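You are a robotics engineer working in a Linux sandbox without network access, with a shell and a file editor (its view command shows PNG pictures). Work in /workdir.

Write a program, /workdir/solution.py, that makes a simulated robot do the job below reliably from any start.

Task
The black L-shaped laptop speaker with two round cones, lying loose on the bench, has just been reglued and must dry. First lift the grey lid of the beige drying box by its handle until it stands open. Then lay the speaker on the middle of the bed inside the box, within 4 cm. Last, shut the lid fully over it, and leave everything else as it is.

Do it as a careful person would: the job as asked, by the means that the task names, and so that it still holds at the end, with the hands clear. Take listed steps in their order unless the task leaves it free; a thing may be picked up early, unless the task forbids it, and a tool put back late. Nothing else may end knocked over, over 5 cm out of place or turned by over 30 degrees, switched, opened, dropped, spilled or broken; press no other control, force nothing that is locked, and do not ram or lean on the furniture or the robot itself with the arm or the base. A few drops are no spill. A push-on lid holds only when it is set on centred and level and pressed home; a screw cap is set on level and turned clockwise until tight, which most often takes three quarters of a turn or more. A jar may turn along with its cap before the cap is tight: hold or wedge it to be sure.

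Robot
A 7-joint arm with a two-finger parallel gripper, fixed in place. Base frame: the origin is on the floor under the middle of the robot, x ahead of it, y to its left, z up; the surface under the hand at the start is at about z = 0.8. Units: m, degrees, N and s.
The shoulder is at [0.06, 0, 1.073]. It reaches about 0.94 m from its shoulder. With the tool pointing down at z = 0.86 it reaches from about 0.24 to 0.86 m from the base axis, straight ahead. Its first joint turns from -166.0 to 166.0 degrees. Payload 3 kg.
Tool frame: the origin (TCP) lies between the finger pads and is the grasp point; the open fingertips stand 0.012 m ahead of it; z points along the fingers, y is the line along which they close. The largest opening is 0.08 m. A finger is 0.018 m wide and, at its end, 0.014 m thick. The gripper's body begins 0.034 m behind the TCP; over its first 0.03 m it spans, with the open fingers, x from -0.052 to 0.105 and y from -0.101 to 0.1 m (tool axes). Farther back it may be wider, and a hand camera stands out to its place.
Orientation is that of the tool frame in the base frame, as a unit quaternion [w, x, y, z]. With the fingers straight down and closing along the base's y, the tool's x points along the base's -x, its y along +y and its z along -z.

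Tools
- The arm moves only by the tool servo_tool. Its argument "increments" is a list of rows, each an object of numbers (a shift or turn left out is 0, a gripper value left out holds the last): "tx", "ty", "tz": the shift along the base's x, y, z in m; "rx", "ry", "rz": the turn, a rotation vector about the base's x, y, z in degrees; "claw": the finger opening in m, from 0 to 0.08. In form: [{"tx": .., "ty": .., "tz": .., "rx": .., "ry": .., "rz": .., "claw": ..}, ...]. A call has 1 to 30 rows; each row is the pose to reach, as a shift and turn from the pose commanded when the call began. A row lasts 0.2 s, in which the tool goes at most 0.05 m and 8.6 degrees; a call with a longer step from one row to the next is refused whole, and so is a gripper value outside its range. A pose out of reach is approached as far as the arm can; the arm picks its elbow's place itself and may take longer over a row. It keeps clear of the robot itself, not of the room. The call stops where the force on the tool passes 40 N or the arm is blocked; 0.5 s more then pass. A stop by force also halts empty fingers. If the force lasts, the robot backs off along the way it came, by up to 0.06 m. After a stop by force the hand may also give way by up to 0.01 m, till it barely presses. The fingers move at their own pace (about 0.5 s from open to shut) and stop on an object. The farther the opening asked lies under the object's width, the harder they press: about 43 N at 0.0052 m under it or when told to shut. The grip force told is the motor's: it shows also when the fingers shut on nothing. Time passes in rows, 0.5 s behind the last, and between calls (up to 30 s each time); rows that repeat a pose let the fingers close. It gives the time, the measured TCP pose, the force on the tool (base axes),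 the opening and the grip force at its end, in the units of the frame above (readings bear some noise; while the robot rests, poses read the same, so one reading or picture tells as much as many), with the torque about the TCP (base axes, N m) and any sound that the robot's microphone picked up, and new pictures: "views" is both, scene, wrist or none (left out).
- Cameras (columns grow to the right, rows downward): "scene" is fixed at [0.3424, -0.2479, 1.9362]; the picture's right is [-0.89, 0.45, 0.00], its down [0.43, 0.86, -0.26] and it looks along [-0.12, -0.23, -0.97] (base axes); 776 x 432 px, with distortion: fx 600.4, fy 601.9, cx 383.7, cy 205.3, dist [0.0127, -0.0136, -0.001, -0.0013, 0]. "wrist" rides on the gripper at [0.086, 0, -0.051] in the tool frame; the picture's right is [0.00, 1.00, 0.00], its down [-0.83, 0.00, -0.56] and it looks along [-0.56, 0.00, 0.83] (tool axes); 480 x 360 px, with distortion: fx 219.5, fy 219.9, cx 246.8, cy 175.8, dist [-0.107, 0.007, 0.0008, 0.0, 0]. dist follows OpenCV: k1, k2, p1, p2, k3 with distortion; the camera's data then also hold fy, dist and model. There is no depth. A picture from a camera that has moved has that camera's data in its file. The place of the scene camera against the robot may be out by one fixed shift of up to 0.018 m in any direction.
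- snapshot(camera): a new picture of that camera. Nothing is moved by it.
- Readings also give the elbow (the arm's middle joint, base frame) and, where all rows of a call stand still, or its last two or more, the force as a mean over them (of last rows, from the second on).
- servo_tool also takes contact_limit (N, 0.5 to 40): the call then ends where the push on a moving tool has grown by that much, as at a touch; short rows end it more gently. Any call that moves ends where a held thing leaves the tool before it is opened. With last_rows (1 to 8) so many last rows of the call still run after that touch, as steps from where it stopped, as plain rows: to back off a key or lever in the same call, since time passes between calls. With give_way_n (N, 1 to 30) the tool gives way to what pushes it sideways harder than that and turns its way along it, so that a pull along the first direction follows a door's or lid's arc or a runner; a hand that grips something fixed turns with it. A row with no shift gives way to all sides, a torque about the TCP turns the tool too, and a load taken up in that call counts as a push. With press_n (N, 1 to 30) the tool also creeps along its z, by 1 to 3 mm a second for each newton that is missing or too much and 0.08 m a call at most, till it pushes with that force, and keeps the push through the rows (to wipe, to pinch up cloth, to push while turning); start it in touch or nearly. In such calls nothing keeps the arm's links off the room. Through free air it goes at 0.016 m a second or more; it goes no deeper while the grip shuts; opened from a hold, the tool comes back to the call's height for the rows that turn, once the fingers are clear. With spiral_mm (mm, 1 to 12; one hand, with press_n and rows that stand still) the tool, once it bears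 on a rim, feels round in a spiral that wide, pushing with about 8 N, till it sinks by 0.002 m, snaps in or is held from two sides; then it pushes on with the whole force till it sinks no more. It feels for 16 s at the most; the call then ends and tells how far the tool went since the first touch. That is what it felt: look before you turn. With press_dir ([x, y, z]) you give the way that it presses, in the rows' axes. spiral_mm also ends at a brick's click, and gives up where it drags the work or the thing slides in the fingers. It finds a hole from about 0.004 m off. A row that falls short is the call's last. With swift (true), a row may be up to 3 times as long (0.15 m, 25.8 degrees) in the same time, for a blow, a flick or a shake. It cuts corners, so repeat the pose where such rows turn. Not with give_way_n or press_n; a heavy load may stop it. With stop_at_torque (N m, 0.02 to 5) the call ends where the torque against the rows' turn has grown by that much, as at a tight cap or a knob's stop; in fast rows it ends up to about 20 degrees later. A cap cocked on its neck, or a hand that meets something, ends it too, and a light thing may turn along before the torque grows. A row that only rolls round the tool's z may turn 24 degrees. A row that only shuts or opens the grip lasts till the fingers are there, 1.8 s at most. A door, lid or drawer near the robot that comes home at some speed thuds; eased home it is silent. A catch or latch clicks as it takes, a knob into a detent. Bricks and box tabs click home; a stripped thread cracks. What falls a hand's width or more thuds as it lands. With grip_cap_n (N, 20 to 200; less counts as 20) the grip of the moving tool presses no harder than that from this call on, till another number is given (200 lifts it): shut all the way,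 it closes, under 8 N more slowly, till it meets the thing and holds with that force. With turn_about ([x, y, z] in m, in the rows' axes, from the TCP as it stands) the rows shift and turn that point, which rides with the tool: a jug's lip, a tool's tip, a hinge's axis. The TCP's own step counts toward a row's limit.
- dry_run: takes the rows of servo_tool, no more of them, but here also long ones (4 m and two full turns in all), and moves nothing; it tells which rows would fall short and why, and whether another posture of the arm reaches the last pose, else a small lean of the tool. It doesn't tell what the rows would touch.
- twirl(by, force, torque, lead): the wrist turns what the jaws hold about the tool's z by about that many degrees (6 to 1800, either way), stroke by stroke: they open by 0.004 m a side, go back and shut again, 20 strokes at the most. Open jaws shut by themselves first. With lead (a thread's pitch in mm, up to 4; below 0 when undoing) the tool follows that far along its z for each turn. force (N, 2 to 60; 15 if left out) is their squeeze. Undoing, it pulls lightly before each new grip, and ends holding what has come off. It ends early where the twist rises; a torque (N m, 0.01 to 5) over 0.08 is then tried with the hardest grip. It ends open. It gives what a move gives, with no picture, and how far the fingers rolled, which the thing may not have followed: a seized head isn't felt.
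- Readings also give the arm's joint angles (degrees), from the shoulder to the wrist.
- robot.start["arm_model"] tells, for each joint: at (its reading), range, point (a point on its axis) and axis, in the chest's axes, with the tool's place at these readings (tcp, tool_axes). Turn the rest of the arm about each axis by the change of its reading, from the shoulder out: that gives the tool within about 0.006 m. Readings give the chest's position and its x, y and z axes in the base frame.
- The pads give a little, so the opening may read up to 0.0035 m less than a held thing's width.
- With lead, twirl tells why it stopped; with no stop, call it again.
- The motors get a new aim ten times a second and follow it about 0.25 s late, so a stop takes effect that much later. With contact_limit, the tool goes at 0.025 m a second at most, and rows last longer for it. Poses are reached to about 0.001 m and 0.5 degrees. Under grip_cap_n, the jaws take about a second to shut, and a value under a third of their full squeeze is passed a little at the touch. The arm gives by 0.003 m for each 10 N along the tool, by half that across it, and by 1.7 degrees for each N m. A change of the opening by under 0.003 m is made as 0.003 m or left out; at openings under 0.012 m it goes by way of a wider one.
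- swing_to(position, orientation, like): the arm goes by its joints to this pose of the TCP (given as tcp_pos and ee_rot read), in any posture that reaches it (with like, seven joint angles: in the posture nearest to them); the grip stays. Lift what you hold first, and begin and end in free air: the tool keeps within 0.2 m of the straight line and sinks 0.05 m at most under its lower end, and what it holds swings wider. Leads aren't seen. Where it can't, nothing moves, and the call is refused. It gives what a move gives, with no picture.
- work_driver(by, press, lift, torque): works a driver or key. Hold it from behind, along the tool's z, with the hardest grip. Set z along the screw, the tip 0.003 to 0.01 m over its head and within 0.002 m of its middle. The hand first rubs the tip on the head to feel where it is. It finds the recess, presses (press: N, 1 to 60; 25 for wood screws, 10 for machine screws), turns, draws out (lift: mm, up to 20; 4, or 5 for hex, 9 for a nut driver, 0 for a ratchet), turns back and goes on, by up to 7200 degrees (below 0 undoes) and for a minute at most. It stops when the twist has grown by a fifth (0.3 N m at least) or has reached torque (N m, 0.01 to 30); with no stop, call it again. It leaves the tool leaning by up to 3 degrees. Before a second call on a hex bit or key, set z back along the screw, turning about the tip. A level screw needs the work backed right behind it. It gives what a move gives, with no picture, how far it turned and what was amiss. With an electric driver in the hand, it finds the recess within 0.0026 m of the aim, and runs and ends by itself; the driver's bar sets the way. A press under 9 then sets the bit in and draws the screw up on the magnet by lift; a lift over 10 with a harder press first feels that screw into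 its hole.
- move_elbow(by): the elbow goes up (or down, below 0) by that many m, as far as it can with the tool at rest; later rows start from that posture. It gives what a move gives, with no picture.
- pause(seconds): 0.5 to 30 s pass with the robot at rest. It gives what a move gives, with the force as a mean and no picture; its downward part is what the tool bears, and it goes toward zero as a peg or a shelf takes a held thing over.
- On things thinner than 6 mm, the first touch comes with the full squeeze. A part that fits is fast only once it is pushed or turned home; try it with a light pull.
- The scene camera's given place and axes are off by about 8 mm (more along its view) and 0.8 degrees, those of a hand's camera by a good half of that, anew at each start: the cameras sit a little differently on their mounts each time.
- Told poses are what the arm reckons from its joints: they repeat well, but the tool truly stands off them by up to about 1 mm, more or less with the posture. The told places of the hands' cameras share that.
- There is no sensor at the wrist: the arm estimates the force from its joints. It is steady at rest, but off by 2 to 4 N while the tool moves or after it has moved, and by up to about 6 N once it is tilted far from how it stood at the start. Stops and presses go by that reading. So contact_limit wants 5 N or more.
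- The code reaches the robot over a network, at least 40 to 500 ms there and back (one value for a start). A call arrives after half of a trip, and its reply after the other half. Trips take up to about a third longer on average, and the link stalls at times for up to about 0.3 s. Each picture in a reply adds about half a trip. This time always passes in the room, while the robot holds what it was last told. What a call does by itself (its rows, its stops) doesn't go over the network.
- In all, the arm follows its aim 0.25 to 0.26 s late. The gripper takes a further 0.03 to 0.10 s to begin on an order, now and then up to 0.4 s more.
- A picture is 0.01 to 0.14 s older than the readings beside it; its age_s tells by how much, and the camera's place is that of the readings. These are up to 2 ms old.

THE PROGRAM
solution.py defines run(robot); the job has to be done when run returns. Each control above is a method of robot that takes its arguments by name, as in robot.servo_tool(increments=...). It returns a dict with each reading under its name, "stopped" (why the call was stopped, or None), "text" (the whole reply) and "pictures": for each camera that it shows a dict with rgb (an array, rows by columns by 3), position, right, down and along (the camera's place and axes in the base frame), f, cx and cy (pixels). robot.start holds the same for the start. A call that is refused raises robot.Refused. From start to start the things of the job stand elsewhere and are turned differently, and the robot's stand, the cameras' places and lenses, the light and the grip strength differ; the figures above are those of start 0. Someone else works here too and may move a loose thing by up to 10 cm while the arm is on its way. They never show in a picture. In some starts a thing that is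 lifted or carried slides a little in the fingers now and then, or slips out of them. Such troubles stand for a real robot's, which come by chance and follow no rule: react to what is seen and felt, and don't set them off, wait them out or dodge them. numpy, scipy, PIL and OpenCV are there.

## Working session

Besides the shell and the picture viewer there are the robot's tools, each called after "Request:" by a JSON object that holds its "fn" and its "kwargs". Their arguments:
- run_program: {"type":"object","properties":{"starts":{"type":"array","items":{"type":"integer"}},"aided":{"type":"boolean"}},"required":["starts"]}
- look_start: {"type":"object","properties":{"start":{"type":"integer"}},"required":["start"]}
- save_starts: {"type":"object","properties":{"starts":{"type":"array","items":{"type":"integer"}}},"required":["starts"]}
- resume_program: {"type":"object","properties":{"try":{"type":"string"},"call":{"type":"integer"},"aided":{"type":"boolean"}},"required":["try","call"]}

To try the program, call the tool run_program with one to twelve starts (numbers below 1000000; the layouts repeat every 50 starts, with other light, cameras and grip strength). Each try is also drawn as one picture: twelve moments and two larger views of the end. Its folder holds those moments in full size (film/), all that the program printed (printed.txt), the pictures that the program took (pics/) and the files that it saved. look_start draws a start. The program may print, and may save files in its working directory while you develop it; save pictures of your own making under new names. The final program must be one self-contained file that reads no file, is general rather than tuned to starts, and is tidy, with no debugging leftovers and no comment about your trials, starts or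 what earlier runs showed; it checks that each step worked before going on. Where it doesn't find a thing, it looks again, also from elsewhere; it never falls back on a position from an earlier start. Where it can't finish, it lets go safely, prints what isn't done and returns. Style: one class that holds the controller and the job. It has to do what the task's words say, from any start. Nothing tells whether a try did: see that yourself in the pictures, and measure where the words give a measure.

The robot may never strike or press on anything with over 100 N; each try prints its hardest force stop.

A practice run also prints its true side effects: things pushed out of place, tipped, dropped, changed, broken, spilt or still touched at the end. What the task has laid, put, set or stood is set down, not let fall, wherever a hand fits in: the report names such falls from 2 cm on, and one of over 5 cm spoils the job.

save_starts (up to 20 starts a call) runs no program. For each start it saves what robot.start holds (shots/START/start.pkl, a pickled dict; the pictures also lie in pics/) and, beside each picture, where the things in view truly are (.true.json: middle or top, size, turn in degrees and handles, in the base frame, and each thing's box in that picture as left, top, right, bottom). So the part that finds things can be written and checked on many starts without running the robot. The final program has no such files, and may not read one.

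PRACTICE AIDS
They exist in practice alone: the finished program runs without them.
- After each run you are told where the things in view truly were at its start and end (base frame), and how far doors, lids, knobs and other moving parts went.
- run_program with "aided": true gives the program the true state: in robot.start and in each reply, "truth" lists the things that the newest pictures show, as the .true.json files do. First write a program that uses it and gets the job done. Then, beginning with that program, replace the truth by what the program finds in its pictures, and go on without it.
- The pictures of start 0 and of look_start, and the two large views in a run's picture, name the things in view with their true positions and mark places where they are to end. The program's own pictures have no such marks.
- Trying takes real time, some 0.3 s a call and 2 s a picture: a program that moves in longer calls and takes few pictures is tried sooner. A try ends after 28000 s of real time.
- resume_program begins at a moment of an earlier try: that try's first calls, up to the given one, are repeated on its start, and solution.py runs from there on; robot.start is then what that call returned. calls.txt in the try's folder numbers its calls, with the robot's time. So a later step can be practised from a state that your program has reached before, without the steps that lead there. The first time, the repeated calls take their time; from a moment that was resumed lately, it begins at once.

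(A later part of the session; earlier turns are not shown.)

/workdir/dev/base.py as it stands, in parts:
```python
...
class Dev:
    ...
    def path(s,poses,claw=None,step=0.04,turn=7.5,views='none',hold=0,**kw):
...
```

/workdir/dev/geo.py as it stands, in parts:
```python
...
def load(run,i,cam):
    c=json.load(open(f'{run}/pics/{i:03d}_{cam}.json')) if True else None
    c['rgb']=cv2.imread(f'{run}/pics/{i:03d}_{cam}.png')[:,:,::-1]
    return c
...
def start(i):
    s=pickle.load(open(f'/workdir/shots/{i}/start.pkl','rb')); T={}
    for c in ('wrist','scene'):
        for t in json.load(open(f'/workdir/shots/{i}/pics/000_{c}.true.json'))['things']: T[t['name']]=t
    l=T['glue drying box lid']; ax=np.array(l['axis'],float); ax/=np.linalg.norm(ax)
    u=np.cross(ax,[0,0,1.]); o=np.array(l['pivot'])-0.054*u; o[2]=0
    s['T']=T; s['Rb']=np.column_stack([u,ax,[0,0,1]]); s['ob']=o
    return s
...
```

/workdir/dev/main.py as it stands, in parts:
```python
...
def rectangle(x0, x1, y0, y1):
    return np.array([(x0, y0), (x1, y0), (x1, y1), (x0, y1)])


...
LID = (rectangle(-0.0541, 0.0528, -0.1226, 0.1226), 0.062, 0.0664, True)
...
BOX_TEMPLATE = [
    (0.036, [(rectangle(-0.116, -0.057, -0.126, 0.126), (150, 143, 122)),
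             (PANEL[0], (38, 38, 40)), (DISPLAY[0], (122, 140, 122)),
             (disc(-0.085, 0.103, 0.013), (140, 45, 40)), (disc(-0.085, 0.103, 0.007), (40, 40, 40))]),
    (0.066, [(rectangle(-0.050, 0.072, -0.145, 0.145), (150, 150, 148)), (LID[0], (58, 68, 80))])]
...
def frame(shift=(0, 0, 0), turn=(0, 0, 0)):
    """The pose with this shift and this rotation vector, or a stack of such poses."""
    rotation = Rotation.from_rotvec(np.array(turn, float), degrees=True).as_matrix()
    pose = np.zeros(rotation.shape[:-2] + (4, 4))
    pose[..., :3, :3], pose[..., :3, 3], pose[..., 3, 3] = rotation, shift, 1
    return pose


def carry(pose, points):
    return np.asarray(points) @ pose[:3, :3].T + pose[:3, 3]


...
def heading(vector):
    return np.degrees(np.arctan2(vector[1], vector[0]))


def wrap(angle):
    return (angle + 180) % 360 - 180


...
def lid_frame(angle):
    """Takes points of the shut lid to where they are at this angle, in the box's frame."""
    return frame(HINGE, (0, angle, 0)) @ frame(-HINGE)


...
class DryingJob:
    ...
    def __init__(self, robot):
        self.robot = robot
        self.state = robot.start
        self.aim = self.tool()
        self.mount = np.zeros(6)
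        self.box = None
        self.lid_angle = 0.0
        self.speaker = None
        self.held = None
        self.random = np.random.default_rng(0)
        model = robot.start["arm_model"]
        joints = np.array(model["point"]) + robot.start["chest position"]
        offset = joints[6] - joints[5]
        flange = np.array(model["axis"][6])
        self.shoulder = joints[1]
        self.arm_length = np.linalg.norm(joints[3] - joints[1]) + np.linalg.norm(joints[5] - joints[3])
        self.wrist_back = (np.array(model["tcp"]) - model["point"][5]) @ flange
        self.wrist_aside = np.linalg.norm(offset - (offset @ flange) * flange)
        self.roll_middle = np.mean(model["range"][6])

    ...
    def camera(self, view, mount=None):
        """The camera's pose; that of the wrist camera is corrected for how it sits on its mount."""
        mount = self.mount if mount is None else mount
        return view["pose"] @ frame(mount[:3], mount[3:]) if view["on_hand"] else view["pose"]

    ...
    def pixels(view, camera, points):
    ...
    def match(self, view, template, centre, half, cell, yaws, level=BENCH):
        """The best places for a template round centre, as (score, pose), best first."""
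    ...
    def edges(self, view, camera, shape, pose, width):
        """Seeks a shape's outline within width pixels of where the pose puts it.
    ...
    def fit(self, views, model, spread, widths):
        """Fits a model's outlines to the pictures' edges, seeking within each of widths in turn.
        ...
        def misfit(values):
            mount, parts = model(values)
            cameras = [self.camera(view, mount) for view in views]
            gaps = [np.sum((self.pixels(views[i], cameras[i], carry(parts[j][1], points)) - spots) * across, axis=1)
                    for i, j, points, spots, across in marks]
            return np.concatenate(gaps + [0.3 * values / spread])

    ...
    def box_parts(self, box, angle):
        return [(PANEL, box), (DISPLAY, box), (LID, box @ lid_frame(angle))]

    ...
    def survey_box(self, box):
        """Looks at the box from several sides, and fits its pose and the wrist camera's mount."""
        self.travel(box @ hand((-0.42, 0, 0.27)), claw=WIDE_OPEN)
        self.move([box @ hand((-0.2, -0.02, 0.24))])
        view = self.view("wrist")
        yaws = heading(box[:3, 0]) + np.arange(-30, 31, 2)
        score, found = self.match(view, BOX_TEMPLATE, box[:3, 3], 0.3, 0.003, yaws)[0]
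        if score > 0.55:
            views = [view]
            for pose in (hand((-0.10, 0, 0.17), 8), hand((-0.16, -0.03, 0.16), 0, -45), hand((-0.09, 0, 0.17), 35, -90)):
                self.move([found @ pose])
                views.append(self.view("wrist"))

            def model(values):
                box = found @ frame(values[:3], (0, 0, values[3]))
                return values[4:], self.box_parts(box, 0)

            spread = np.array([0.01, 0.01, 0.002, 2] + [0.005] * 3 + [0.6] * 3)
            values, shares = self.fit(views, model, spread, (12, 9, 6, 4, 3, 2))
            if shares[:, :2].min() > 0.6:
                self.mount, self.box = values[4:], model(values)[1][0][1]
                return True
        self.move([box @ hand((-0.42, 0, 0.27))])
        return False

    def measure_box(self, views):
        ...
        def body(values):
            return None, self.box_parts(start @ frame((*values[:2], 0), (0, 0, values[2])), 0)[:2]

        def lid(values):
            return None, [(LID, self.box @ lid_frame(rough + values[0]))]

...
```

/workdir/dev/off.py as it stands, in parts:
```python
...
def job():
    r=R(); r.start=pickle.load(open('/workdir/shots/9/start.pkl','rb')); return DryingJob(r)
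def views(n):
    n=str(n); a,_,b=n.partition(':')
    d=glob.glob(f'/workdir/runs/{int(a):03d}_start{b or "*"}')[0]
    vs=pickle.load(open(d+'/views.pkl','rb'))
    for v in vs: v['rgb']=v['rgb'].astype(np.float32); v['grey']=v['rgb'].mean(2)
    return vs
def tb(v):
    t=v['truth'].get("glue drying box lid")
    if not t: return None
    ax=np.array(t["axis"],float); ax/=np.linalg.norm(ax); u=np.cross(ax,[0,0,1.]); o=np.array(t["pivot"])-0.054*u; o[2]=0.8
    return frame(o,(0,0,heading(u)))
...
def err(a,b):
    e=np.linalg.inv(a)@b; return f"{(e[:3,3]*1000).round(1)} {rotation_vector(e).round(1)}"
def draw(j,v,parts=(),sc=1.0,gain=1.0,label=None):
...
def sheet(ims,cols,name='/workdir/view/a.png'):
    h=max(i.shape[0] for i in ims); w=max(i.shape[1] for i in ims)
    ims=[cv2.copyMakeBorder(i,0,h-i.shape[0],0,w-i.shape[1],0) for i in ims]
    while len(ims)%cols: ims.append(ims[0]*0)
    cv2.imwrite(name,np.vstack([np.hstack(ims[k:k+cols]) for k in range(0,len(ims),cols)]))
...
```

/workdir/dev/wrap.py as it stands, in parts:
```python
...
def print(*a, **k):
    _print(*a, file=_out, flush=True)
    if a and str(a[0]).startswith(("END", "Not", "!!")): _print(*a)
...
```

```bash
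cd /workdir && for s in 5 23; do echo == $s; cut -c1-220 runs/009_start$s/log.txt | head -34; done
```

```text
== 5
#10 survey True coarse err [15.1 -9.9  0. ] [0. 0. 0.] fine err [ 1.  -2.1  1.8] [0.  0.  0.2] mount [ 0.0011  0.0002 -0.0095  0.2545  0.2363 -0.125 ]
#13 t=28.1 lid True 0.0 true -0.0 err [ 1.4 -2.2  1.8] [0.  0.  0.1]
#22 t=47.7 lid True 52.3 true 52.4 err [ 1.1 -1.5  1.8] [0.  0.  0.2]
#29 t=60.2 lid True 76.6 true 76.7 err [ 1.7 -2.5  1.8] [0.  0.  0.1]
#35 t=71.9 lid True 96.6 true 98.0 err [ 1.5 -2.1  1.8] [0.  0.  0.1]
#38 look_on_bench 0.98 at [-0.63  -0.037 -0.002] chg [-1.6 -0.8  0. ] [0.  0.  1.3] err [ 1.6 -1.1  0.3] [0.  0.  0.3] 0
#41 still_there 0.91 at [-0.631 -0.038 -0.002] chg [-0.1 -0.9 -0.1] [-0.4 -0.1 -0.4] err [ 1.4 -2.1  0.2] [-0.4 -0.1 -0.2] 0
#44 still_there 0.50 at [-0.632 -0.04  -0.001] chg [-0.7 -2.4  1.1] [ 1.2 -0.4  2.3] err [ 0.7 -4.4  1.3] [ 0.8 -0.5  2.1] 0
#47 still_held 0.49 at [-0.629 -0.04   0.023] chg [ 2.7 -0.2 -1.1] [-0.2 -0.   0.3] err [ 3.9 -2.8 -0.5] [ 0.9 -0.7  2.3] 0
#50 still_held 0.46 at [-0.461  0.002  0.026] chg [-1.1  2.5  0.5] [-0.  -0.6  0.3] err [ 2.5 -1.5  0.7] [ 0.1 -0.3  2.5] 1
#57 look_on_bench 0.98 at [-0.461 -0.    -0.002] chg [-1.4 -0.3  0. ] [ 0.   0.  -1.7] err [ 1.7 -2.   0.3] [0.  0.  0.3] 0
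#60 still_there 0.90 at [-0.462 -0.001 -0.   ] chg [-1.1 -0.3  1.3] [-0.1 -0.8  0. ] err [ 0.5 -2.3  1.6] [-0.1 -0.8  0.3] 0
#63 still_there 0.46 at [-0.46   0.002  0.   ] chg [2.4 2.6 0.9] [ 0.2 -1.2 -0.5] err [2.9 0.3 2.5] [ 0.1 -1.9 -0.2] 0
#66 still_held 0.48 at [-0.463  0.001  0.024] chg [-2.6 -1.1 -0.7] [0.3 2.2 0.3] err [-0.2  0.2  0.9] [0.2 0.4 0.1] 0
#69 still_held 0.52 at [-0.457 -0.001  0.025] chg [ 3.3 -0.9 -0.9] [ 0.  -0.6  1.1] err [2.6 0.1 0.7] [ 0.  -0.9  1.1] 1
#76 look_on_bench 0.98 at [-0.461 -0.001 -0.002] chg [-1.7  1.2  0. ] [0.  0.  0.1] err [ 1.2 -2.   0.3] [0.  0.  1.1] 0
#79 still_there 0.91 at [-0.462 -0.002 -0.001] chg [-0.4 -0.9  0.5] [ 0.1 -0.6 -0.2] err [ 0.9 -2.9  0.8] [ 0.2 -0.6  0.9] 0
   #81 servo_tool t=142.2 stopped=stopped in row 5: the force on the tool changed by as much as was asked; the commanded pose now lies on the row's line, as far along as the tool got F=[-0.6, -0.3, 1.0] p=[0.3955, 0.3338
   #81 move short: err [-2.9  0.7 -8.7] [-0.1  0.1 -0.2] q=[-3.5, 22.2, 45.1, 141.3, -75.4, 29.0, 114.0]
#85 look_on_bench 0.98 at [-0.497  0.052 -0.002] chg [-2.1 -0.4  0. ] [ 0.  0. -2.] err [ 1.9 -2.2  0.3] [0. 0. 1.] 0
#88 still_there 0.91 at [-0.497  0.051 -0.002] chg [-0.1 -1.  -0. ] [-0.5 -0.4 -0.9] err [ 1.8 -3.2  0.3] [-0.5 -0.4  0.1] 0
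#91 still_there 0.49 at [-0.496  0.042 -0.001] chg [ 1.5 -8.4  0.4] [1.7 0.5 3.5] err [  3.3 -11.6   0.7] [1.2 0.1 3.5] 0
#94 still_held 0.47 at [-0.497  0.044  0.024] chg [-1.2  2.2  0.3] [-0.3 -0.7  0.3] err [ 1.4 -7.5  0.3] [ 0.9 -0.7  2.9] 0
#97 still_held 0.46 at [-0.46   0.     0.025] chg [ 0.6  1.1 -0.6] [0.5 0.4 1.3] err [ 2.1 -6.4  0.6] [0.6 0.2 4.4] 1
   #99 servo_tool t=166.8 stopped=stopped in row 6: the force on the tool changed by as much as was asked; the commanded pose now lies on the row's line, as far along as the tool got F=[1.2, -0.3, 1.4] p=[0.3988, 0.3433,
   #99 move short: err [-0.5  0.3 -1.4] [-0.1  0.1  0.3] q=[12.9, 21.2, 31.1, 138.7, -66.4, 29.0, 114.0]
#104 look_on_bench 0.98 at [-0.46   0.004 -0.002] chg [0.1 1.  0. ] [0.  0.  1.9] err [ 1.9 -2.3  0.3] [0.  0.  0.9] 0
#107 still_there 0.90 at [-0.461  0.006 -0.001] chg [-1.3  1.1  1. ] [-0.6 -0.8 -0.7] err [ 0.6 -1.2  1.3] [-0.6 -0.8  0.2] 0
#110 still_there 0.43 at [-0.457  0.006 -0.001] chg [3.6 0.6 0.1] [ 0.8 -1.   1.1] err [ 4.2 -0.6  1.4] [ 0.3 -1.8  1.3] 0
#113 still_held 0.52 at [-0.458  0.007  0.023] chg [-1.3  0.4 -1.1] [ 0.2  1.1 -0.4] err [ 2.1  0.1 -0.1] [ 0.3 -0.6  1.2] 0
#116 still_held 0.52 at [-0.416 -0.     0.029] chg [ 0.2 -0.5 -0.2] [-0.2 -1.5  0.2] err [ 3.2 -0.3  0.1] [-0.7 -7.5  1.2] 5
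#119 still_held 0.56 at [-0.19   0.001  0.031] chg [-3.9  1.1  1.2] [ 0.3  2.4 -0.8] err [-1.3 -0.6  0.5] [-0.6 -5.5  0.4] 6
   #121 servo_tool t=195.1 stopped=stopped in row 4: the held thing left the tool; the commanded pose is now the measured one F=[0.7, -1.6, 0.5] p=[0.579, 0.3335, 0.8442] q=[6.3, 31.2, 27.1, 118.3, -66.4, 29.9, 91.9]
   #121 move short: err [-170.4   21.1   56.4] [-0.3 -4.1 -0.7] q=[6.3, 31.2, 27.1, 118.3, -66.4, 29.9, 91.9]
== 23
#11 survey False coarse err [-5. 15.  0.] [ 0.  0. -0.] fine  mount [0. 0. 0. 0. 0. 0.]
#16 survey False coarse err [-205. -550.    0.] [ 0.  0. -0.] fine  mount [0. 0. 0. 0. 0. 0.]
#31 survey False coarse err [-5. 15.  0.] [ 0.  0. -0.] fine  mount [0. 0. 0. 0. 0. 0.]
#42 survey False coarse err [-210. -460.    0.] [ 0.  0. -0.] fine  mount [0. 0. 0. 0. 0. 0.]
#53 survey False coarse err [-20. -15.   0.] [ 0.  0. -0.] fine  mount [0. 0. 0. 0. 0. 0.]
#58 survey False coarse err [-300.  -45.    0.] [ 0.  0. -0.] fine  mount [0. 0. 0. 0. 0. 0.]
#73 survey False coarse err [-5. 15.  0.] [ 0.  0. -0.] fine  mount [0. 0. 0. 0. 0. 0.]
#84 survey False coarse err [-210. -460.    0.] [ 0.  0. -0.] fine  mount [0. 0. 0. 0. 0. 0.]
#89 survey False coarse err [ -55. -545.    0.] [ 0.  0. -0.] fine  mount [0. 0. 0. 0. 0. 0.]
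#104 survey False coarse err [-5. 15.  0.] [ 0.  0. -0.] fine  mount [0. 0. 0. 0. 0. 0.]
#115 survey False coarse err [-210. -460.    0.] [ 0.  0. -0.] fine  mount [0. 0. 0. 0. 0. 0.]
#126 survey False coarse err [-20.  -5.   0.] [ 0.  0. -0.] fine  mount [0. 0. 0. 0. 0. 0.]
#141 survey False coarse err [-5. 15.  0.] [ 0.  0. -0.] fine  mount [0. 0. 0. 0. 0. 0.]
#152 survey False coarse err [-210. -460.    0.] [ 0.  0. -0.] fine  mount [0. 0. 0. 0. 0. 0.]
#162 survey True coarse err [-25. -10.   0.] [ 0.  0. -0.] fine err [0.6 0.6 0.2] [ 0.  0. -0.] mount [ 0.0038  0.0055 -0.0094 -0.5136  0.3295 -0.2246]
#165 t=356.3 lid True 0.1 true -0.0 err [0.5 0.5 0.2] [ 0.   0.  -0.1]
#174 t=375.2 lid True 51.2 true 51.6 err [0.4 0.5 0.2] [ 0.   0.  -0.1]
#181 t=387.5 lid True 76.0 true 76.2 err [0.7 0.6 0.2] [ 0.  0. -0.]
#187 t=398.2 lid True 94.7 true 94.7 err [0.6 0.5 0.2] [ 0.  0. -0.]
#190 look_on_bench 0.97 at [-0.586 -0.152 -0.   ] chg [0.9 0.1 0. ] [ 0.   0.  -0.9] err [-0.4 -0.4  0.3] [0.  0.  0.1] 0
#193 still_there 0.79 at [-0.585 -0.151 -0.001] chg [-0.1  1.6 -0.9] [-0.9 -1.2 -1.2] err [-0.5  1.1 -0.6] [-0.9 -1.2 -1.1] 0
   #195 servo_tool t=415.1 stopped=stopped in row 6: the force on the tool changed by as much as was asked; the commanded pose now lies on the row's line, as far along as the tool got F=[-0.4, 1.0, 2.3] p=[0.05, -0.3039,
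   #195 move short: err [ 0.   0.4 -0.9] [ 0.  -0.1  0.3] q=[-163.2, -41.9, 109.5, 166.5, 73.4, 22.6, 39.9]
#196 still_there 0.49 at [-0.585 -0.153 -0.002] chg [ 1.5 -0.6 -1.1] [ 0.5 -1.2  1.6] err [ 1.   0.5 -1.7] [-0.4 -2.4  0.5] 0
#199 still_held 0.47 at [-0.583 -0.156  0.023] chg [ 4.4  0.1 -0.9] [0.8 2.  0.4] err [ 5.  -1.3 -1.5] [ 0.5 -0.4  2.6] 0
#202 still_held 0.50 at [-0.417  0.     0.026] chg [ 0.6  0.3 -0.5] [ 0.3 -1.4  0.1] err [ 5.7 -0.8 -2.5] [ 0.2 -3.4  3. ] 2
#209 look_on_bench 0.83 at [-0.423 -0.    -0.   ] chg [-0.3 -0.6  0. ] [ 0.   0.  -1.3] err [ 0.3  0.5 -0.7] [ 0.   0.  -0.3] 4
#212 still_there 0.77 at [-0.421 -0.001 -0.001] chg [ 2.  -0.3 -0.9] [ 0.7 -1.1 -3.2] err [ 2.4  0.2 -1.6] [ 0.7 -1.1 -3.5] 4
#215 still_there 0.44 at [-0.424 -0.    -0.002] chg [-2.6 -0.  -1.1] [ 1.1 -0.5  3.3] err [-0.2  0.4 -2.8] [ 1.7 -1.7 -0.2] 4
#218 still_held 0.46 at [-0.43   0.001  0.026] chg [-6.4  2.   3.5] [ -1.4 -11.   -0.2] err [-6.9  0.6  0.5] [  0.4 -12.7   1.3] 4
#221 still_held 0.46 at [-0.451 -0.001  0.02 ] chg [ 8.8 -0.5 -4.7] [ 2.4 11.4 -0. ] err [ 0.7 -0.  -2.4] [ 2.3 11.6  1.8] 11
   #223 servo_tool t=446.7 stopped=stopped in row 6: the force on the tool changed by as much as was asked; the commanded pose now lies on the row's line, as far along as the tool got F=[-1.0, 1.3, 3.5] p=[0.1898, -0.396
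   #223 move short: err [-0.4  0.4 -1.5] [-0.1 -0.1 -0.2] q=[-156.5, -60.4, 109.2, 150.3, 98.4, 37.7, -28.0]
#228 look_on_bench 0.97 at [-0.463 -0.    -0.   ] chg [ 0.4 -0.8  0. ] [ 0.  0. -1.] err [ 0.2 -1.4  0.3] [ 0.  0. -0.] 0
```

```bash
cd /workdir && tail -n +35 runs/009_start5/log.txt | cut -c1-220 | head -24; python - <<'E'
import pickle
s=pickle.load(open('shots/0/start.pkl','rb')); print(s['arm_model']['range'])
E
python dev/off.py 9:23 4 6 8 10 156 158 160 162
```

```text
#126 look_on_bench 0.77 at [-0.202 -0.003 -0.002] chg [6.5 1.8 0. ] [0.  0.  3.1] err [ 4.1 -1.9 -2.7] [ 0.   0.  -0.9] 3
#129 still_there 0.79 at [-0.202 -0.004 -0.001] chg [ 0.9 -1.4  0.4] [ 0.6  1.  -0.4] err [ 4.9 -3.4 -2.3] [ 0.6  1.  -1.3] 3
#132 still_there 0.40 at [-0.2   -0.004  0.   ] chg [ 2.1 -0.1  1.6] [ 0.5 -0.3 -0.6] err [ 7.1 -3.5 -0.7] [ 1.1  0.7 -1.9] 3
#136 look_on_bench 0.76 at [-0.203 -0.003 -0.002] chg [ 4.4 -1.6  0. ] [ 0.   0.  -2.5] err [ 3.3 -2.  -2.7] [ 0.   0.  -0.5] 3
#139 still_there 0.77 at [-0.201 -0.004 -0.002] chg [ 2.2 -1.4 -0.3] [ 0.3  0.6 -1.3] err [ 5.5 -3.4 -3. ] [ 0.3  0.6 -1.8] 3
#142 still_there 0.39 at [-0.206 -0.005  0.   ] chg [-4.5 -0.8  2.3] [ 1.2 -0.8 -3.5] err [ 1.  -4.1 -0.7] [ 1.5 -0.2 -5.3] 3
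#146 look_on_bench 0.77 at [-0.203 -0.003 -0.002] chg [ 4.  -1.6  0. ] [ 0.   0.  -2.8] err [ 3.5 -2.1 -2.7] [ 0.   0.  -0.8] 3
#149 still_there 0.78 at [-0.201 -0.004 -0.002] chg [ 2.5 -1.4 -0.4] [ 0.2  0.4 -1.2] err [ 6.  -3.5 -3.1] [ 0.2  0.4 -2. ] 3
#152 still_there 0.40 at [-0.2   -0.004  0.   ] chg [0.4 0.1 2.7] [ 0.5 -0.3  0. ] err [ 6.4 -3.5 -0.4] [ 0.7  0.1 -2. ] 3
!! Traceback (most recent call last):
  File "solution.py", line 800, in run
    try: job.run()
         ~~~~~~~^^
  File "solution.py", line 735, in run
    self.lay_speaker()
    ~~~~~~~~~~~~~~~~^^
  File "solution.py", line 730, in lay_speaker
    raise RuntimeError("the speaker could not be laid on the bed")
RuntimeError: the speaker could not be laid on the bed

END t 238.9 calls 153
[[-164.0, 164.0], [-99.0, 99.0], [-164.0, 164.0], [6.0, 174.0], [-164.0, 164.0], [-33.0, 179.0], [-209.0, 119.0]]
```

View /workdir/view/a.png

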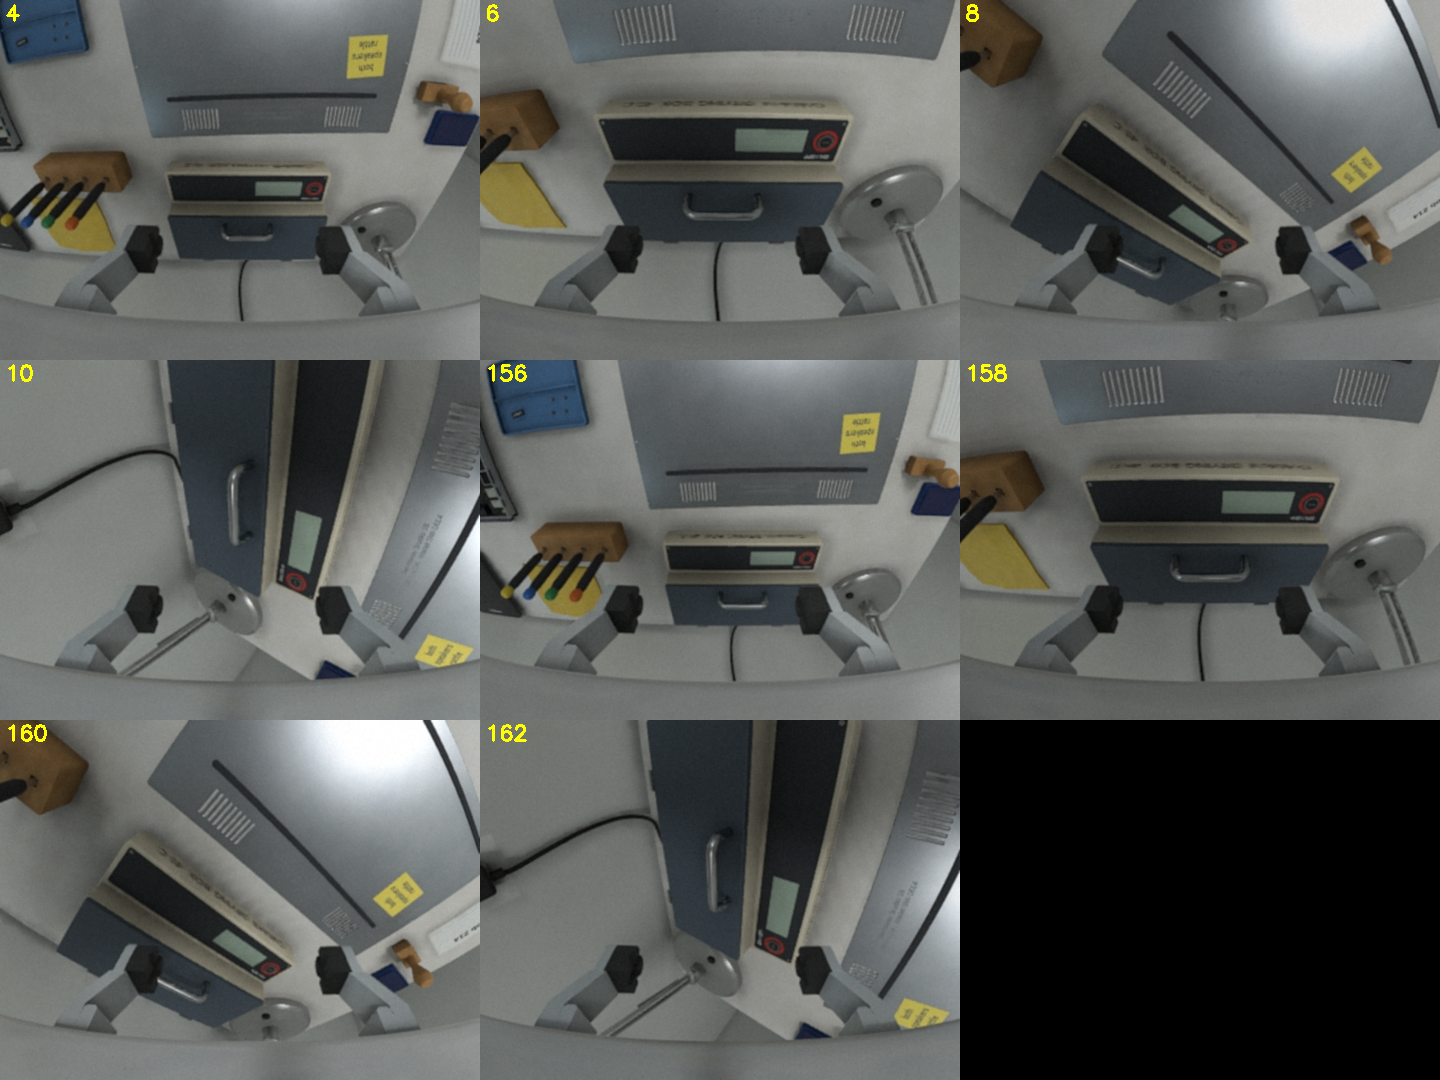

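```bash
cd /workdir && python - <<'E'
s=open('dev/main.py').read()
s=s.replace('''            gaps = [np.sum((self.pixels(views[i], cameras[i], carry(parts[j][1], points)) - spots) * across, axis=1)
                    for i, j, points, spots, across in marks]
''','''            gaps = [np.sum((self.pixels(views[i], cameras[i], carry(parts[j][1], points)) - spots) * across, axis=1)
                    + lens[6] for i, j, points, spots, across in marks]
''').replace('''            mount, parts = model(values)
            cameras = [self.camera(view, mount) for view in views]''','''            lens, parts = model(values)
            cameras = [self.camera(view, lens) for view in views]''')
s=s.replace("self.mount = np.zeros(6)","self.mount = np.zeros(7)").replace("frame(mount[:3], mount[3:])","frame(mount[:3], mount[3:6])")
s=s.replace("return None, self.box_parts","return self.mount, self.box_parts").replace("return None, [(LID","return self.mount, [(LID")
s=s.replace("[0.005] * 3 + [0.6] * 3)","[0.005] * 3 + [0.6] * 3 + [0.3])")
open('dev/main.py','w').write(s)
E
cat > /tmp/a.py <<'E'
import sys,time; sys.path.insert(0,'/workdir/dev')
from off import *
j=job(); rng=np.random.default_rng(1)
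for run in ('7','9:0','9:2','9:5','9:7','9:19','9:23'):
    vs=[v for v in views(run) if v['n'] in (4,6,8,10)]; T=tb(vs[0]); last=views(run)[-1]['mount']
    for sched in ((12,9,6,4,3,2),(30,20,12,8,5,3,2)):
        out=[]
        for k in range(5):
            d=frame(last[:3],last[3:6])@frame(rng.normal(size=3)*(0.005,0.005,0.008),rng.normal(size=3)*0.6) if k else np.eye(4)
            ws=[dict(v,pose=v['pose']@d) for v in vs]
            found=j.match(ws[0],BOX_TEMPLATE,T[:3,3],0.2,0.003,heading(T[:3,0])+np.arange(-5,6,2))[0][1]
            def model(values):
                box = found @ frame(values[:3], (0, 0, values[3]))
                return values[4:], j.box_parts(box, 0)
            spread = np.array([0.01, 0.01, 0.002, 2] + [0.005] * 3 + [0.6] * 3+[0.3])
            values, shares = j.fit(ws, model, spread, sched)
            out.append(f"{shares[:,:2].min():.2f}"+(f" {err(T,model(values)[1][0][1])} {values[4:]} {shares[:,2].round(2)}" if k==0 else ''))
        print(run,sched[0],*out)
E
python /tmp/a.py
```

```text
7 12 1.00 [-0.5  0.1  0.4] [ 0.   0.  -0.1] [ 0.0045 -0.0021 -0.0033 -0.6312 -0.0648  0.9196 -0.1402] [1.   0.97 0.96 0.9 ] 1.00 1.00 1.00 1.00
7 30 1.00 [-0.5  0.1  0.4] [ 0.   0.  -0.1] [ 0.0045 -0.0021 -0.0033 -0.6312 -0.0649  0.9196 -0.1402] [1.   0.97 0.96 0.9 ] 1.00 1.00 1.00 1.00
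9:0 12 1.00 [-0.3  0.1  1.5] [0.  0.  0.1] [-0.0064  0.0048 -0.0117  0.0477  0.4081 -0.2399  0.01  ] [0.92 0.97 0.96 0.95] 1.00 1.00 1.00 1.00
9:0 30 1.00 [-0.3  0.1  1.5] [0.  0.  0.1] [-0.0064  0.0048 -0.0117  0.0477  0.4081 -0.2399  0.01  ] [0.92 0.97 0.96 0.95] 1.00 1.00 1.00 1.00
9:2 12 1.00 [0.1 0.5 1.7] [0.  0.  0.1] [ 0.0028 -0.0015 -0.0014  0.3658 -0.3742 -0.6574 -0.0444] [1.   0.93 0.93 0.92] 1.00 1.00 1.00 1.00
9:2 30 1.00 [0.1 0.5 1.7] [0.  0.  0.1] [ 0.0028 -0.0015 -0.0014  0.3659 -0.3742 -0.6574 -0.0444] [1.   0.93 0.93 0.92] 1.00 1.00 1.00 1.00
9:5 12 0.98 [ 1.1 -2.1  1.6] [0.  0.  0.2] [ 0.0012  0.0001 -0.0095  0.2486  0.2241 -0.1254  0.0449] [0.98 0.96 0.96 0.93] 0.98 0.98 0.98 0.98
9:5 30 0.98 [ 1.1 -2.1  1.6] [0.  0.  0.2] [ 0.0012  0.0001 -0.0095  0.2486  0.2241 -0.1254  0.0449] [0.98 0.96 0.96 0.93] 0.98 0.98 0.98 0.98
9:7 12 1.00 [-0.   0.7  1.8] [0.  0.  0.1] [-0.0002  0.0035  0.0062  0.0114 -0.1718 -0.2424  0.0751] [0.96 0.94 0.97 0.91] 1.00 1.00 1.00 1.00
9:7 30 1.00 [-0.   0.7  1.8] [0.  0.  0.1] [-0.0002  0.0035  0.0062  0.0114 -0.1718 -0.2424  0.0751] [0.96 0.94 0.97 0.91] 1.00 1.00 1.00 1.00
9:19 12 1.00 [-0.3 -0.2  1.4] [0.  0.  0.1] [-0.0011 -0.0016  0.0055  0.0635  0.1841 -0.0797 -0.0087] [0.98 0.95 0.96 0.93] 1.00 1.00 1.00 1.00
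9:19 30 1.00 [-0.3 -0.2  1.4] [0.  0.  0.1] [-0.0011 -0.0016  0.0055  0.0635  0.1841 -0.0797 -0.0087] [0.98 0.95 0.96 0.93] 1.00 1.00 1.00 1.00
9:23 12 0.32 [ -1.2   0.2 -21. ] [0. 0. 1.] [ 0.003  -0.0124  0.0071 -1.1576  0.2888 -1.3268 -0.0128] [0.8  0.78 0.83 0.22] 1.00 1.00 1.00 1.00
9:23 30 1.00 [ 0.6  0.9 -0.2] [0. 0. 0.] [ 0.0037  0.0057 -0.0091 -0.4394  0.4244 -0.2508 -0.114 ] [0.92 0.9  0.99 0.92] 1.00 1.00 1.00 1.00
```

```bash
cd /workdir && python - <<'E'
s=open('dev/main.py').read()
s=s.replace('''
                    + lens[6] for i, j,''','''
                    for i, j,''').replace('''            lens, parts = model(values)
            cameras = [self.camera(view, lens) for view in views]''','''            mount, parts = model(values)
            cameras = [self.camera(view, mount) for view in views]''')
s=s.replace("self.mount = np.zeros(7)","self.mount = np.zeros(6)").replace("mount[3:6]","mount[3:]").replace(" + [0.3])",")")
open('dev/main.py','w').write(s)
E
cat > /tmp/a.py <<'E'
import sys,time; sys.path.insert(0,'/workdir/dev')
from off import *
j=job(); ims=[]
for run,n in (('9:19',22),('9:0',22),('9:5',22),('9:23',174),('9:2',47),('9:2',53)):
    v=[v for v in views(run) if v['n']==n][0]; j.mount=v['mount']; a=v['truth']['glue drying box lid']['now']
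    ims.append(draw(j,v,[(LID,v['box']@lid_frame(a))],2,1.3,f'{run} {a}')[:620,:640])
sheet(ims,3)
E
python /tmp/a.py
```

```text
(no output)
```

View /workdir/view/a.png

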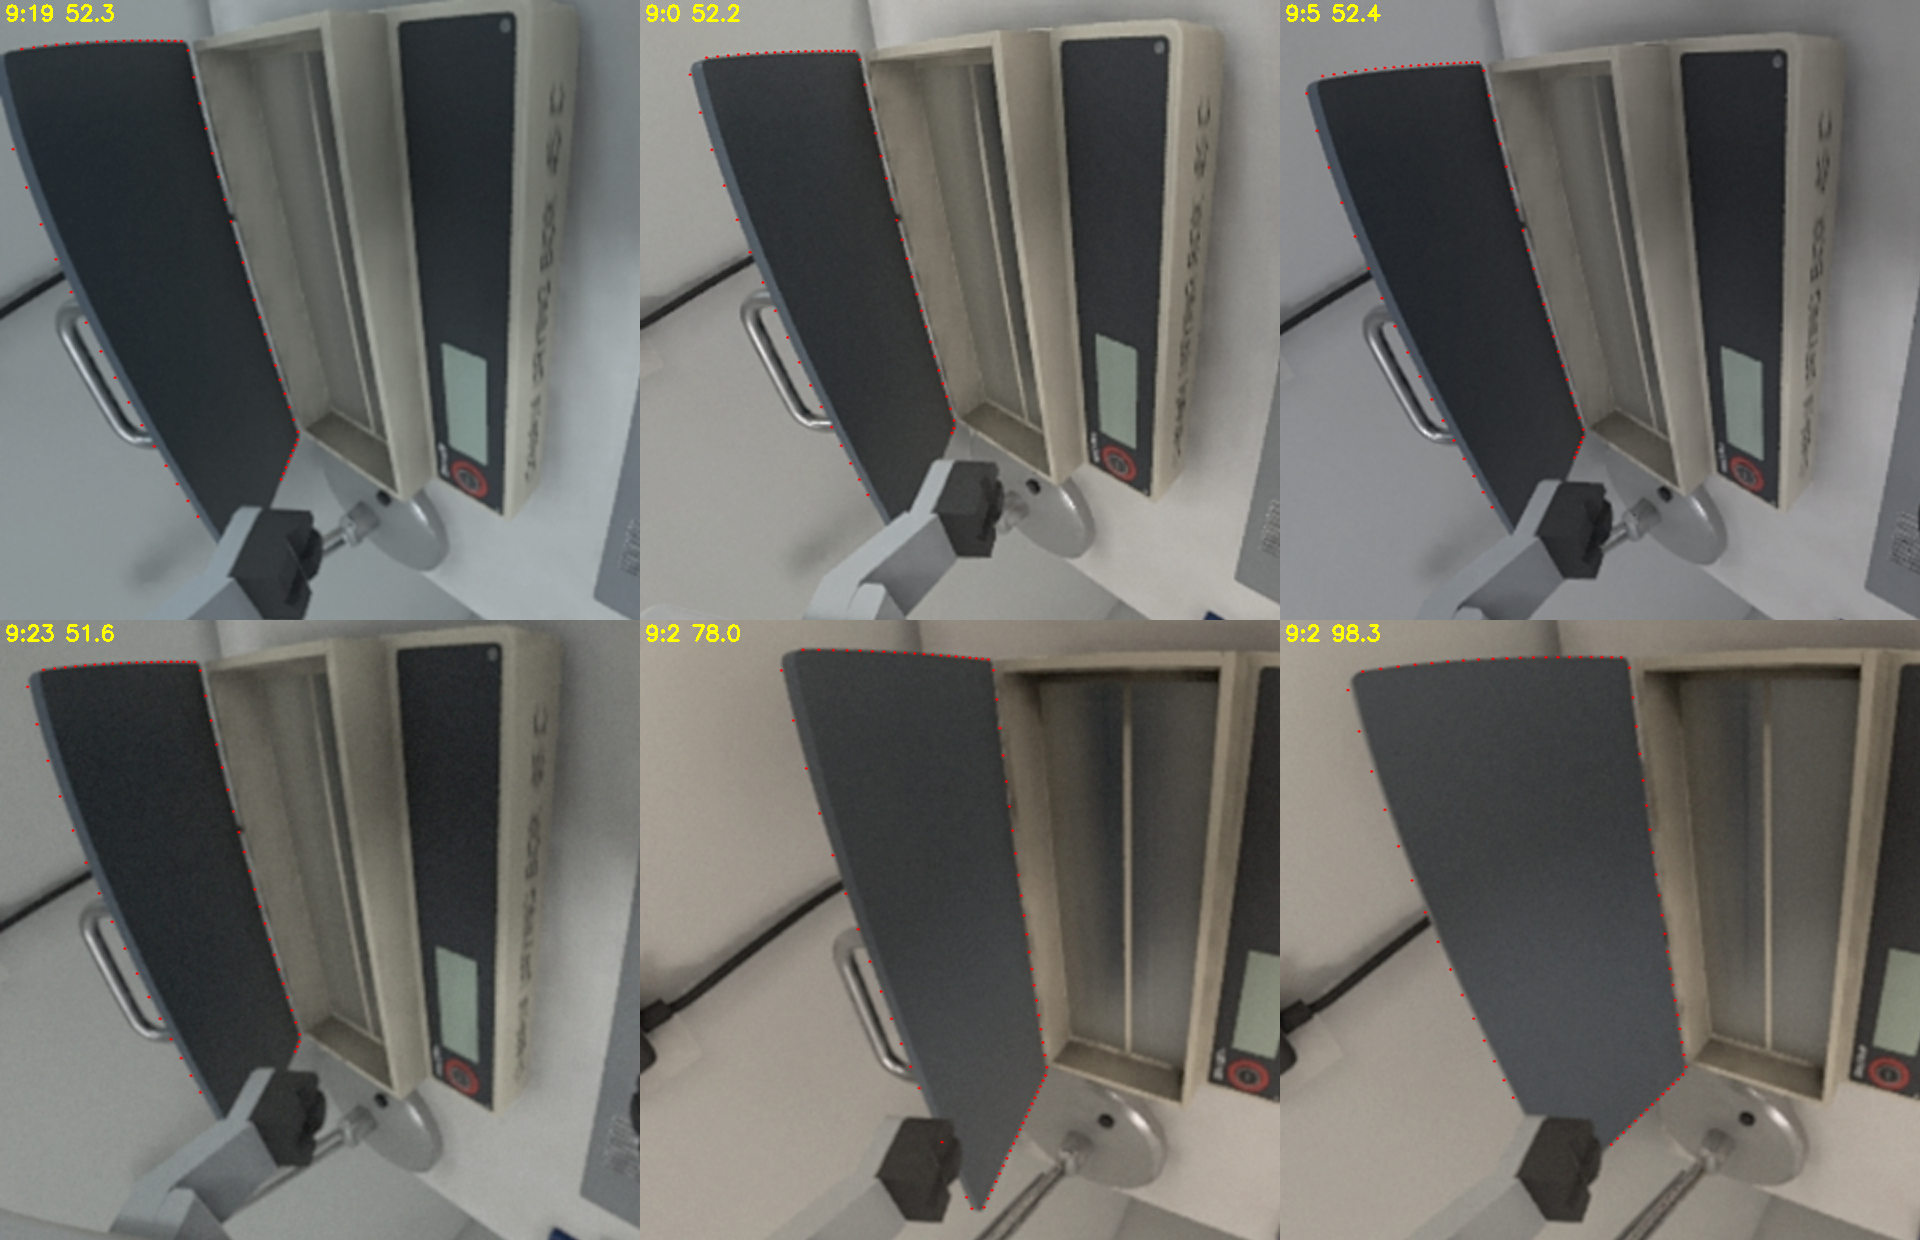

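```bash
cd /workdir && cat > dev/fitlid.py <<'E'
import sys,time; sys.path.insert(0,'/workdir/dev')
from off import *
j=job(); data=[]
for run in ('7','9:0','9:2','9:5','9:7','9:19','9:23'):
    allv=views(run); vs=[v for v in allv if v['n'] in (4,6,8,10)]; T=tb(vs[0])
    def model(values): return values[3:], j.box_parts(T @ frame((*values[:2],0), (0, 0, values[2])), 0)
    values, shares = j.fit(vs, model, np.array([0.01, 0.01, 2] + [0.005] * 3 + [0.6] * 3), (30,20,12,8,5,3,2))
    B=model(values)[1][0][1]; print(run,err(T,B),values[3:],shares.min())
    for v in allv:
        loc=np.linalg.inv(B)@v['tool']
        if v['on_hand'] and v['n']>10 and v['box'] is not None and loc[0,3]>-0.2 and loc[2,3]>0.12 and abs(loc[1,0])>0.9:
            v['mount']=values[3:]; v['box']=B; v['run']=run; v['a']=v['truth']['glue drying box lid']['now']; data.append(v)
pickle.dump(data,open('/tmp/lid.pkl','wb'))
def shape(x): return (rectangle(-0.0541+x[0],0.0528+x[1],-0.1226-x[2],0.1226+x[2]),0.062+x[3],0.0664+x[4],True)
x=np.zeros(5)
for it in range(2):
    obs=[]
    for v in data:
        j.mount=v['mount']; cam=j.camera(v); P=v['box']@lid_frame(v['a'])
        pts,spots,across,off,st=j.edges(v,cam,shape(x),P,2.0); g=(st>5)&(np.abs(off)<1.8)
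        s=shape(x); pts=pts[g]; J=np.zeros((len(pts),3,5))
        J[:,0,0]=np.isclose(pts[:,0],s[0][0,0]); J[:,0,1]=np.isclose(pts[:,0],s[0][1,0]); J[:,1,2]=np.sign(pts[:,1])*np.isclose(abs(pts[:,1]),s[0][2,1]); J[:,2,3]=np.isclose(pts[:,2],s[1]); J[:,2,4]=np.isclose(pts[:,2],s[2])
        obs.append((v,cam,P,pts,J,(spots+across*off[:,None])[g],across[g]))
    sol=least_squares(lambda d: np.concatenate([np.sum((j.pixels(v,cam,carry(P,pts+J@d))-sp)*ac,1) for v,cam,P,pts,J,sp,ac in obs]),np.zeros(5),loss='cauchy',f_scale=0.5,x_scale=0.001); x=x+sol.x; print(x*1000,np.median(abs(sol.fun)))
print(shape(x))
E
python dev/fitlid.py; cat > /tmp/a.py <<'E'
import sys,time; sys.path.insert(0,'/workdir/dev')
from off import *
for run in sys.argv[1:]:
    print(run); 
    for v in views(run):
        if v['held'] is not None and v['on_hand']:
            t=v['truth']['left-channel speaker']; T=v['tool']
            print('  ',v['n'],(carry(np.linalg.inv(T),t['centre'])*1000).round(1),'yaw',round(wrap(t['yaw']+90-heading(-T[:3,0])),1),'tilt',t.get('tilt'),'toolpitch',round(np.degrees(np.arccos(-T[2,2])),1),v['opening'])
E
cp /tmp/a.py dev/inhand.py; python dev/inhand.py 9:0 9:2 9:5 9:7 9:23
```

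```text
7 [-0.4  0.2  0. ] [ 0.   0.  -0.1] [ 0.0047 -0.0023 -0.0033 -0.6419 -0.1017  0.9109] 0.9
9:0 [0.1 0.4 0. ] [0.  0.  0.1] [-0.0058  0.0041 -0.0105  0.0279  0.3573 -0.2109] 0.8823529411764706
9:2 [0.6 0.8 0. ] [0. 0. 0.] [ 0.0033 -0.0022 -0.0001  0.3443 -0.4086 -0.6207] 0.9152542372881356
9:5 [ 1.5 -1.7  0. ] [0.  0.  0.1] [ 0.0018 -0.0006 -0.0081  0.2348  0.182  -0.0907] 0.9344262295081968
9:7 [0.5 1.1 0. ] [0. 0. 0.] [ 0.0004  0.0028  0.0078  0.0011 -0.2028 -0.1882] 0.9122807017543859
9:19 [0.1 0.1 0. ] [0.  0.  0.1] [-0.0007 -0.0022  0.0067  0.0579  0.1705 -0.0561] 0.9310344827586207
9:23 [0.6 0.8 0. ] [0. 0. 0.] [ 0.0036  0.0057 -0.0094 -0.4528  0.4083 -0.2604] 0.9152542372881356
[0.3985 0.1347 0.0443 0.0539 0.0926] 0.25945476801560763
[0.5576 0.0869 0.0323 0.0262 0.1926] 0.26538526703459553
(array([[-0.0535, -0.1226],
       [ 0.0529, -0.1226],
       [ 0.0529,  0.1226],
       [-0.0535,  0.1226]]), np.float64(0.06202619572034018), np.float64(0.06659255721153919), True)
9:0
   63 [-24.2 -14.3   8.8] yaw 6.4 tilt 0 toolpitch 0.4 0.0375
   66 [-23.7 -14.2   8.8] yaw 5.8 tilt 1 toolpitch 1.6 0.0375
   82 [-22.2 -13.9  16.5] yaw 7.4 tilt 0 toolpitch 14.8 0.0373
   85 [-22.3 -14.4  15.9] yaw 6.5 tilt 1 toolpitch 14.2 0.0373
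   114 [-24.2 -14.4  16.3] yaw 6.5 tilt 0 toolpitch 14.0 0.0368
   117 [-23.4 -14.5  16. ] yaw 6.7 tilt 0 toolpitch 14.1 0.0368
   156 [-21.7 -13.9  15.1] yaw 8.8 tilt 4 toolpitch 14.6 0.0375
   159 [-22.  -13.4  15.9] yaw 8.0 tilt 0 toolpitch 13.6 0.0375
   175 [-22.2 -14.7  17.5] yaw 6.5 tilt 1 toolpitch 14.5 0.0373
   178 [-22.6 -14.   17.1] yaw 6.9 tilt 0 toolpitch 13.1 0.0373
9:2
   86 [-24.6 -13.6   8.1] yaw 6.3 tilt 0 toolpitch 0.2 0.0374
   106 [-23.5 -13.6   7.6] yaw 7.2 tilt 0 toolpitch 0.3 0.0374
   152 [-69.8   9.1   8.8] yaw -86.9 tilt 0 toolpitch 1.0 0.027
9:5
   47 [-20.1 -14.9  16.8] yaw 7.0 tilt 0 toolpitch 18.2 0.0375
   50 [-19.8 -13.8  17.5] yaw 6.9 tilt 1 toolpitch 17.3 0.0375
   66 [-21.5 -13.7  18.7] yaw 6.4 tilt 0 toolpitch 18.6 0.037
   69 [-21.8 -14.4  19.6] yaw 6.4 tilt 1 toolpitch 19.3 0.037
   94 [-20.5 -14.   17. ] yaw 7.6 tilt 0 toolpitch 18.5 0.0373
   97 [-20.1 -14.1  17.8] yaw 7.0 tilt 1 toolpitch 18.2 0.0373
   113 [-21.6 -14.2  18.9] yaw 6.2 tilt 0 toolpitch 18.8 0.037
   116 [-21.3 -14.4  18.9] yaw 6.3 tilt 5 toolpitch 24.3 0.037
   119 [-21.6 -13.   18.9] yaw 6.3 tilt 6 toolpitch 24.7 0.037
9:7
   47 [-22.7 -14.4  17.4] yaw 5.8 tilt 0 toolpitch 18.3 0.0371
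   50 [-22.1 -14.7  18.9] yaw 6.1 tilt 1 toolpitch 18.4 0.0371
   66 [-21.4 -14.4  18.2] yaw 7.1 tilt 0 toolpitch 18.5 0.0373
   69 [-21.5 -14.3  17.7] yaw 6.1 tilt 11 toolpitch 7.8 0.0373
   85 [-22.5 -15.   18.1] yaw 6.2 tilt 0 toolpitch 18.2 0.0371
   88 [-22.5 -15.2  18.7] yaw 5.3 tilt 6 toolpitch 24.2 0.0371
   91 [-22.  -15.2  18.2] yaw 5.3 tilt 7 toolpitch 24.9 0.0371
9:23
   199 [-22.5 -14.   18.6] yaw 6.0 tilt 0 toolpitch 19.3 0.0369
   202 [-22.9 -14.2  17.9] yaw 5.6 tilt 2 toolpitch 21.0 0.0369
   218 [-20.2 -14.1  15.7] yaw 8.6 tilt 4 toolpitch 19.1 0.0376
   221 [-20.5 -13.8  15.9] yaw 7.5 tilt 11 toolpitch 6.6 0.0376
   237 [-22.4 -14.1  16.2] yaw 5.9 tilt 0 toolpitch 18.9 0.0373
   240 [-21.9 -15.   16.9] yaw 5.2 tilt 3 toolpitch 21.5 0.0373
   256 [-19.5 -14.2  15.7] yaw 8.5 tilt 4 toolpitch 18.5 0.0374
   259 [-19.6 -14.6  16. ] yaw 7.1 tilt 6 toolpitch 11.9 0.0374
   275 [-21.7 -14.8  17.4] yaw 5.3 tilt 0 toolpitch 18.3 0.0373
   278 [-22.  -14.6  17. ] yaw 4.7 tilt 2 toolpitch 20.0 0.0373
   294 [-20.4 -14.7  16.3] yaw 6.8 tilt 3 toolpitch 18.4 0.0374
   297 [-20.5 -14.2  16.2] yaw 6.0 tilt 5 toolpitch 22.8 0.0374
   313 [-20.3 -14.4  16.1] yaw 6.7 tilt 3 toolpitch 18.6 0.0373
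   316 [-20.  -14.7  16.2] yaw 5.6 tilt 1 toolpitch 17.4 0.0373
   332 [-22.4 -14.7  16.7] yaw 5.9 tilt 0 toolpitch 18.5 0.0373
   335 [-22.4 -14.1  16.9] yaw 6.3 tilt 3 toolpitch 21.9 0.0373
   338 [-22.4 -14.7  16.7] yaw 6.1 tilt 1 toolpitch 18.8 0.0373
```

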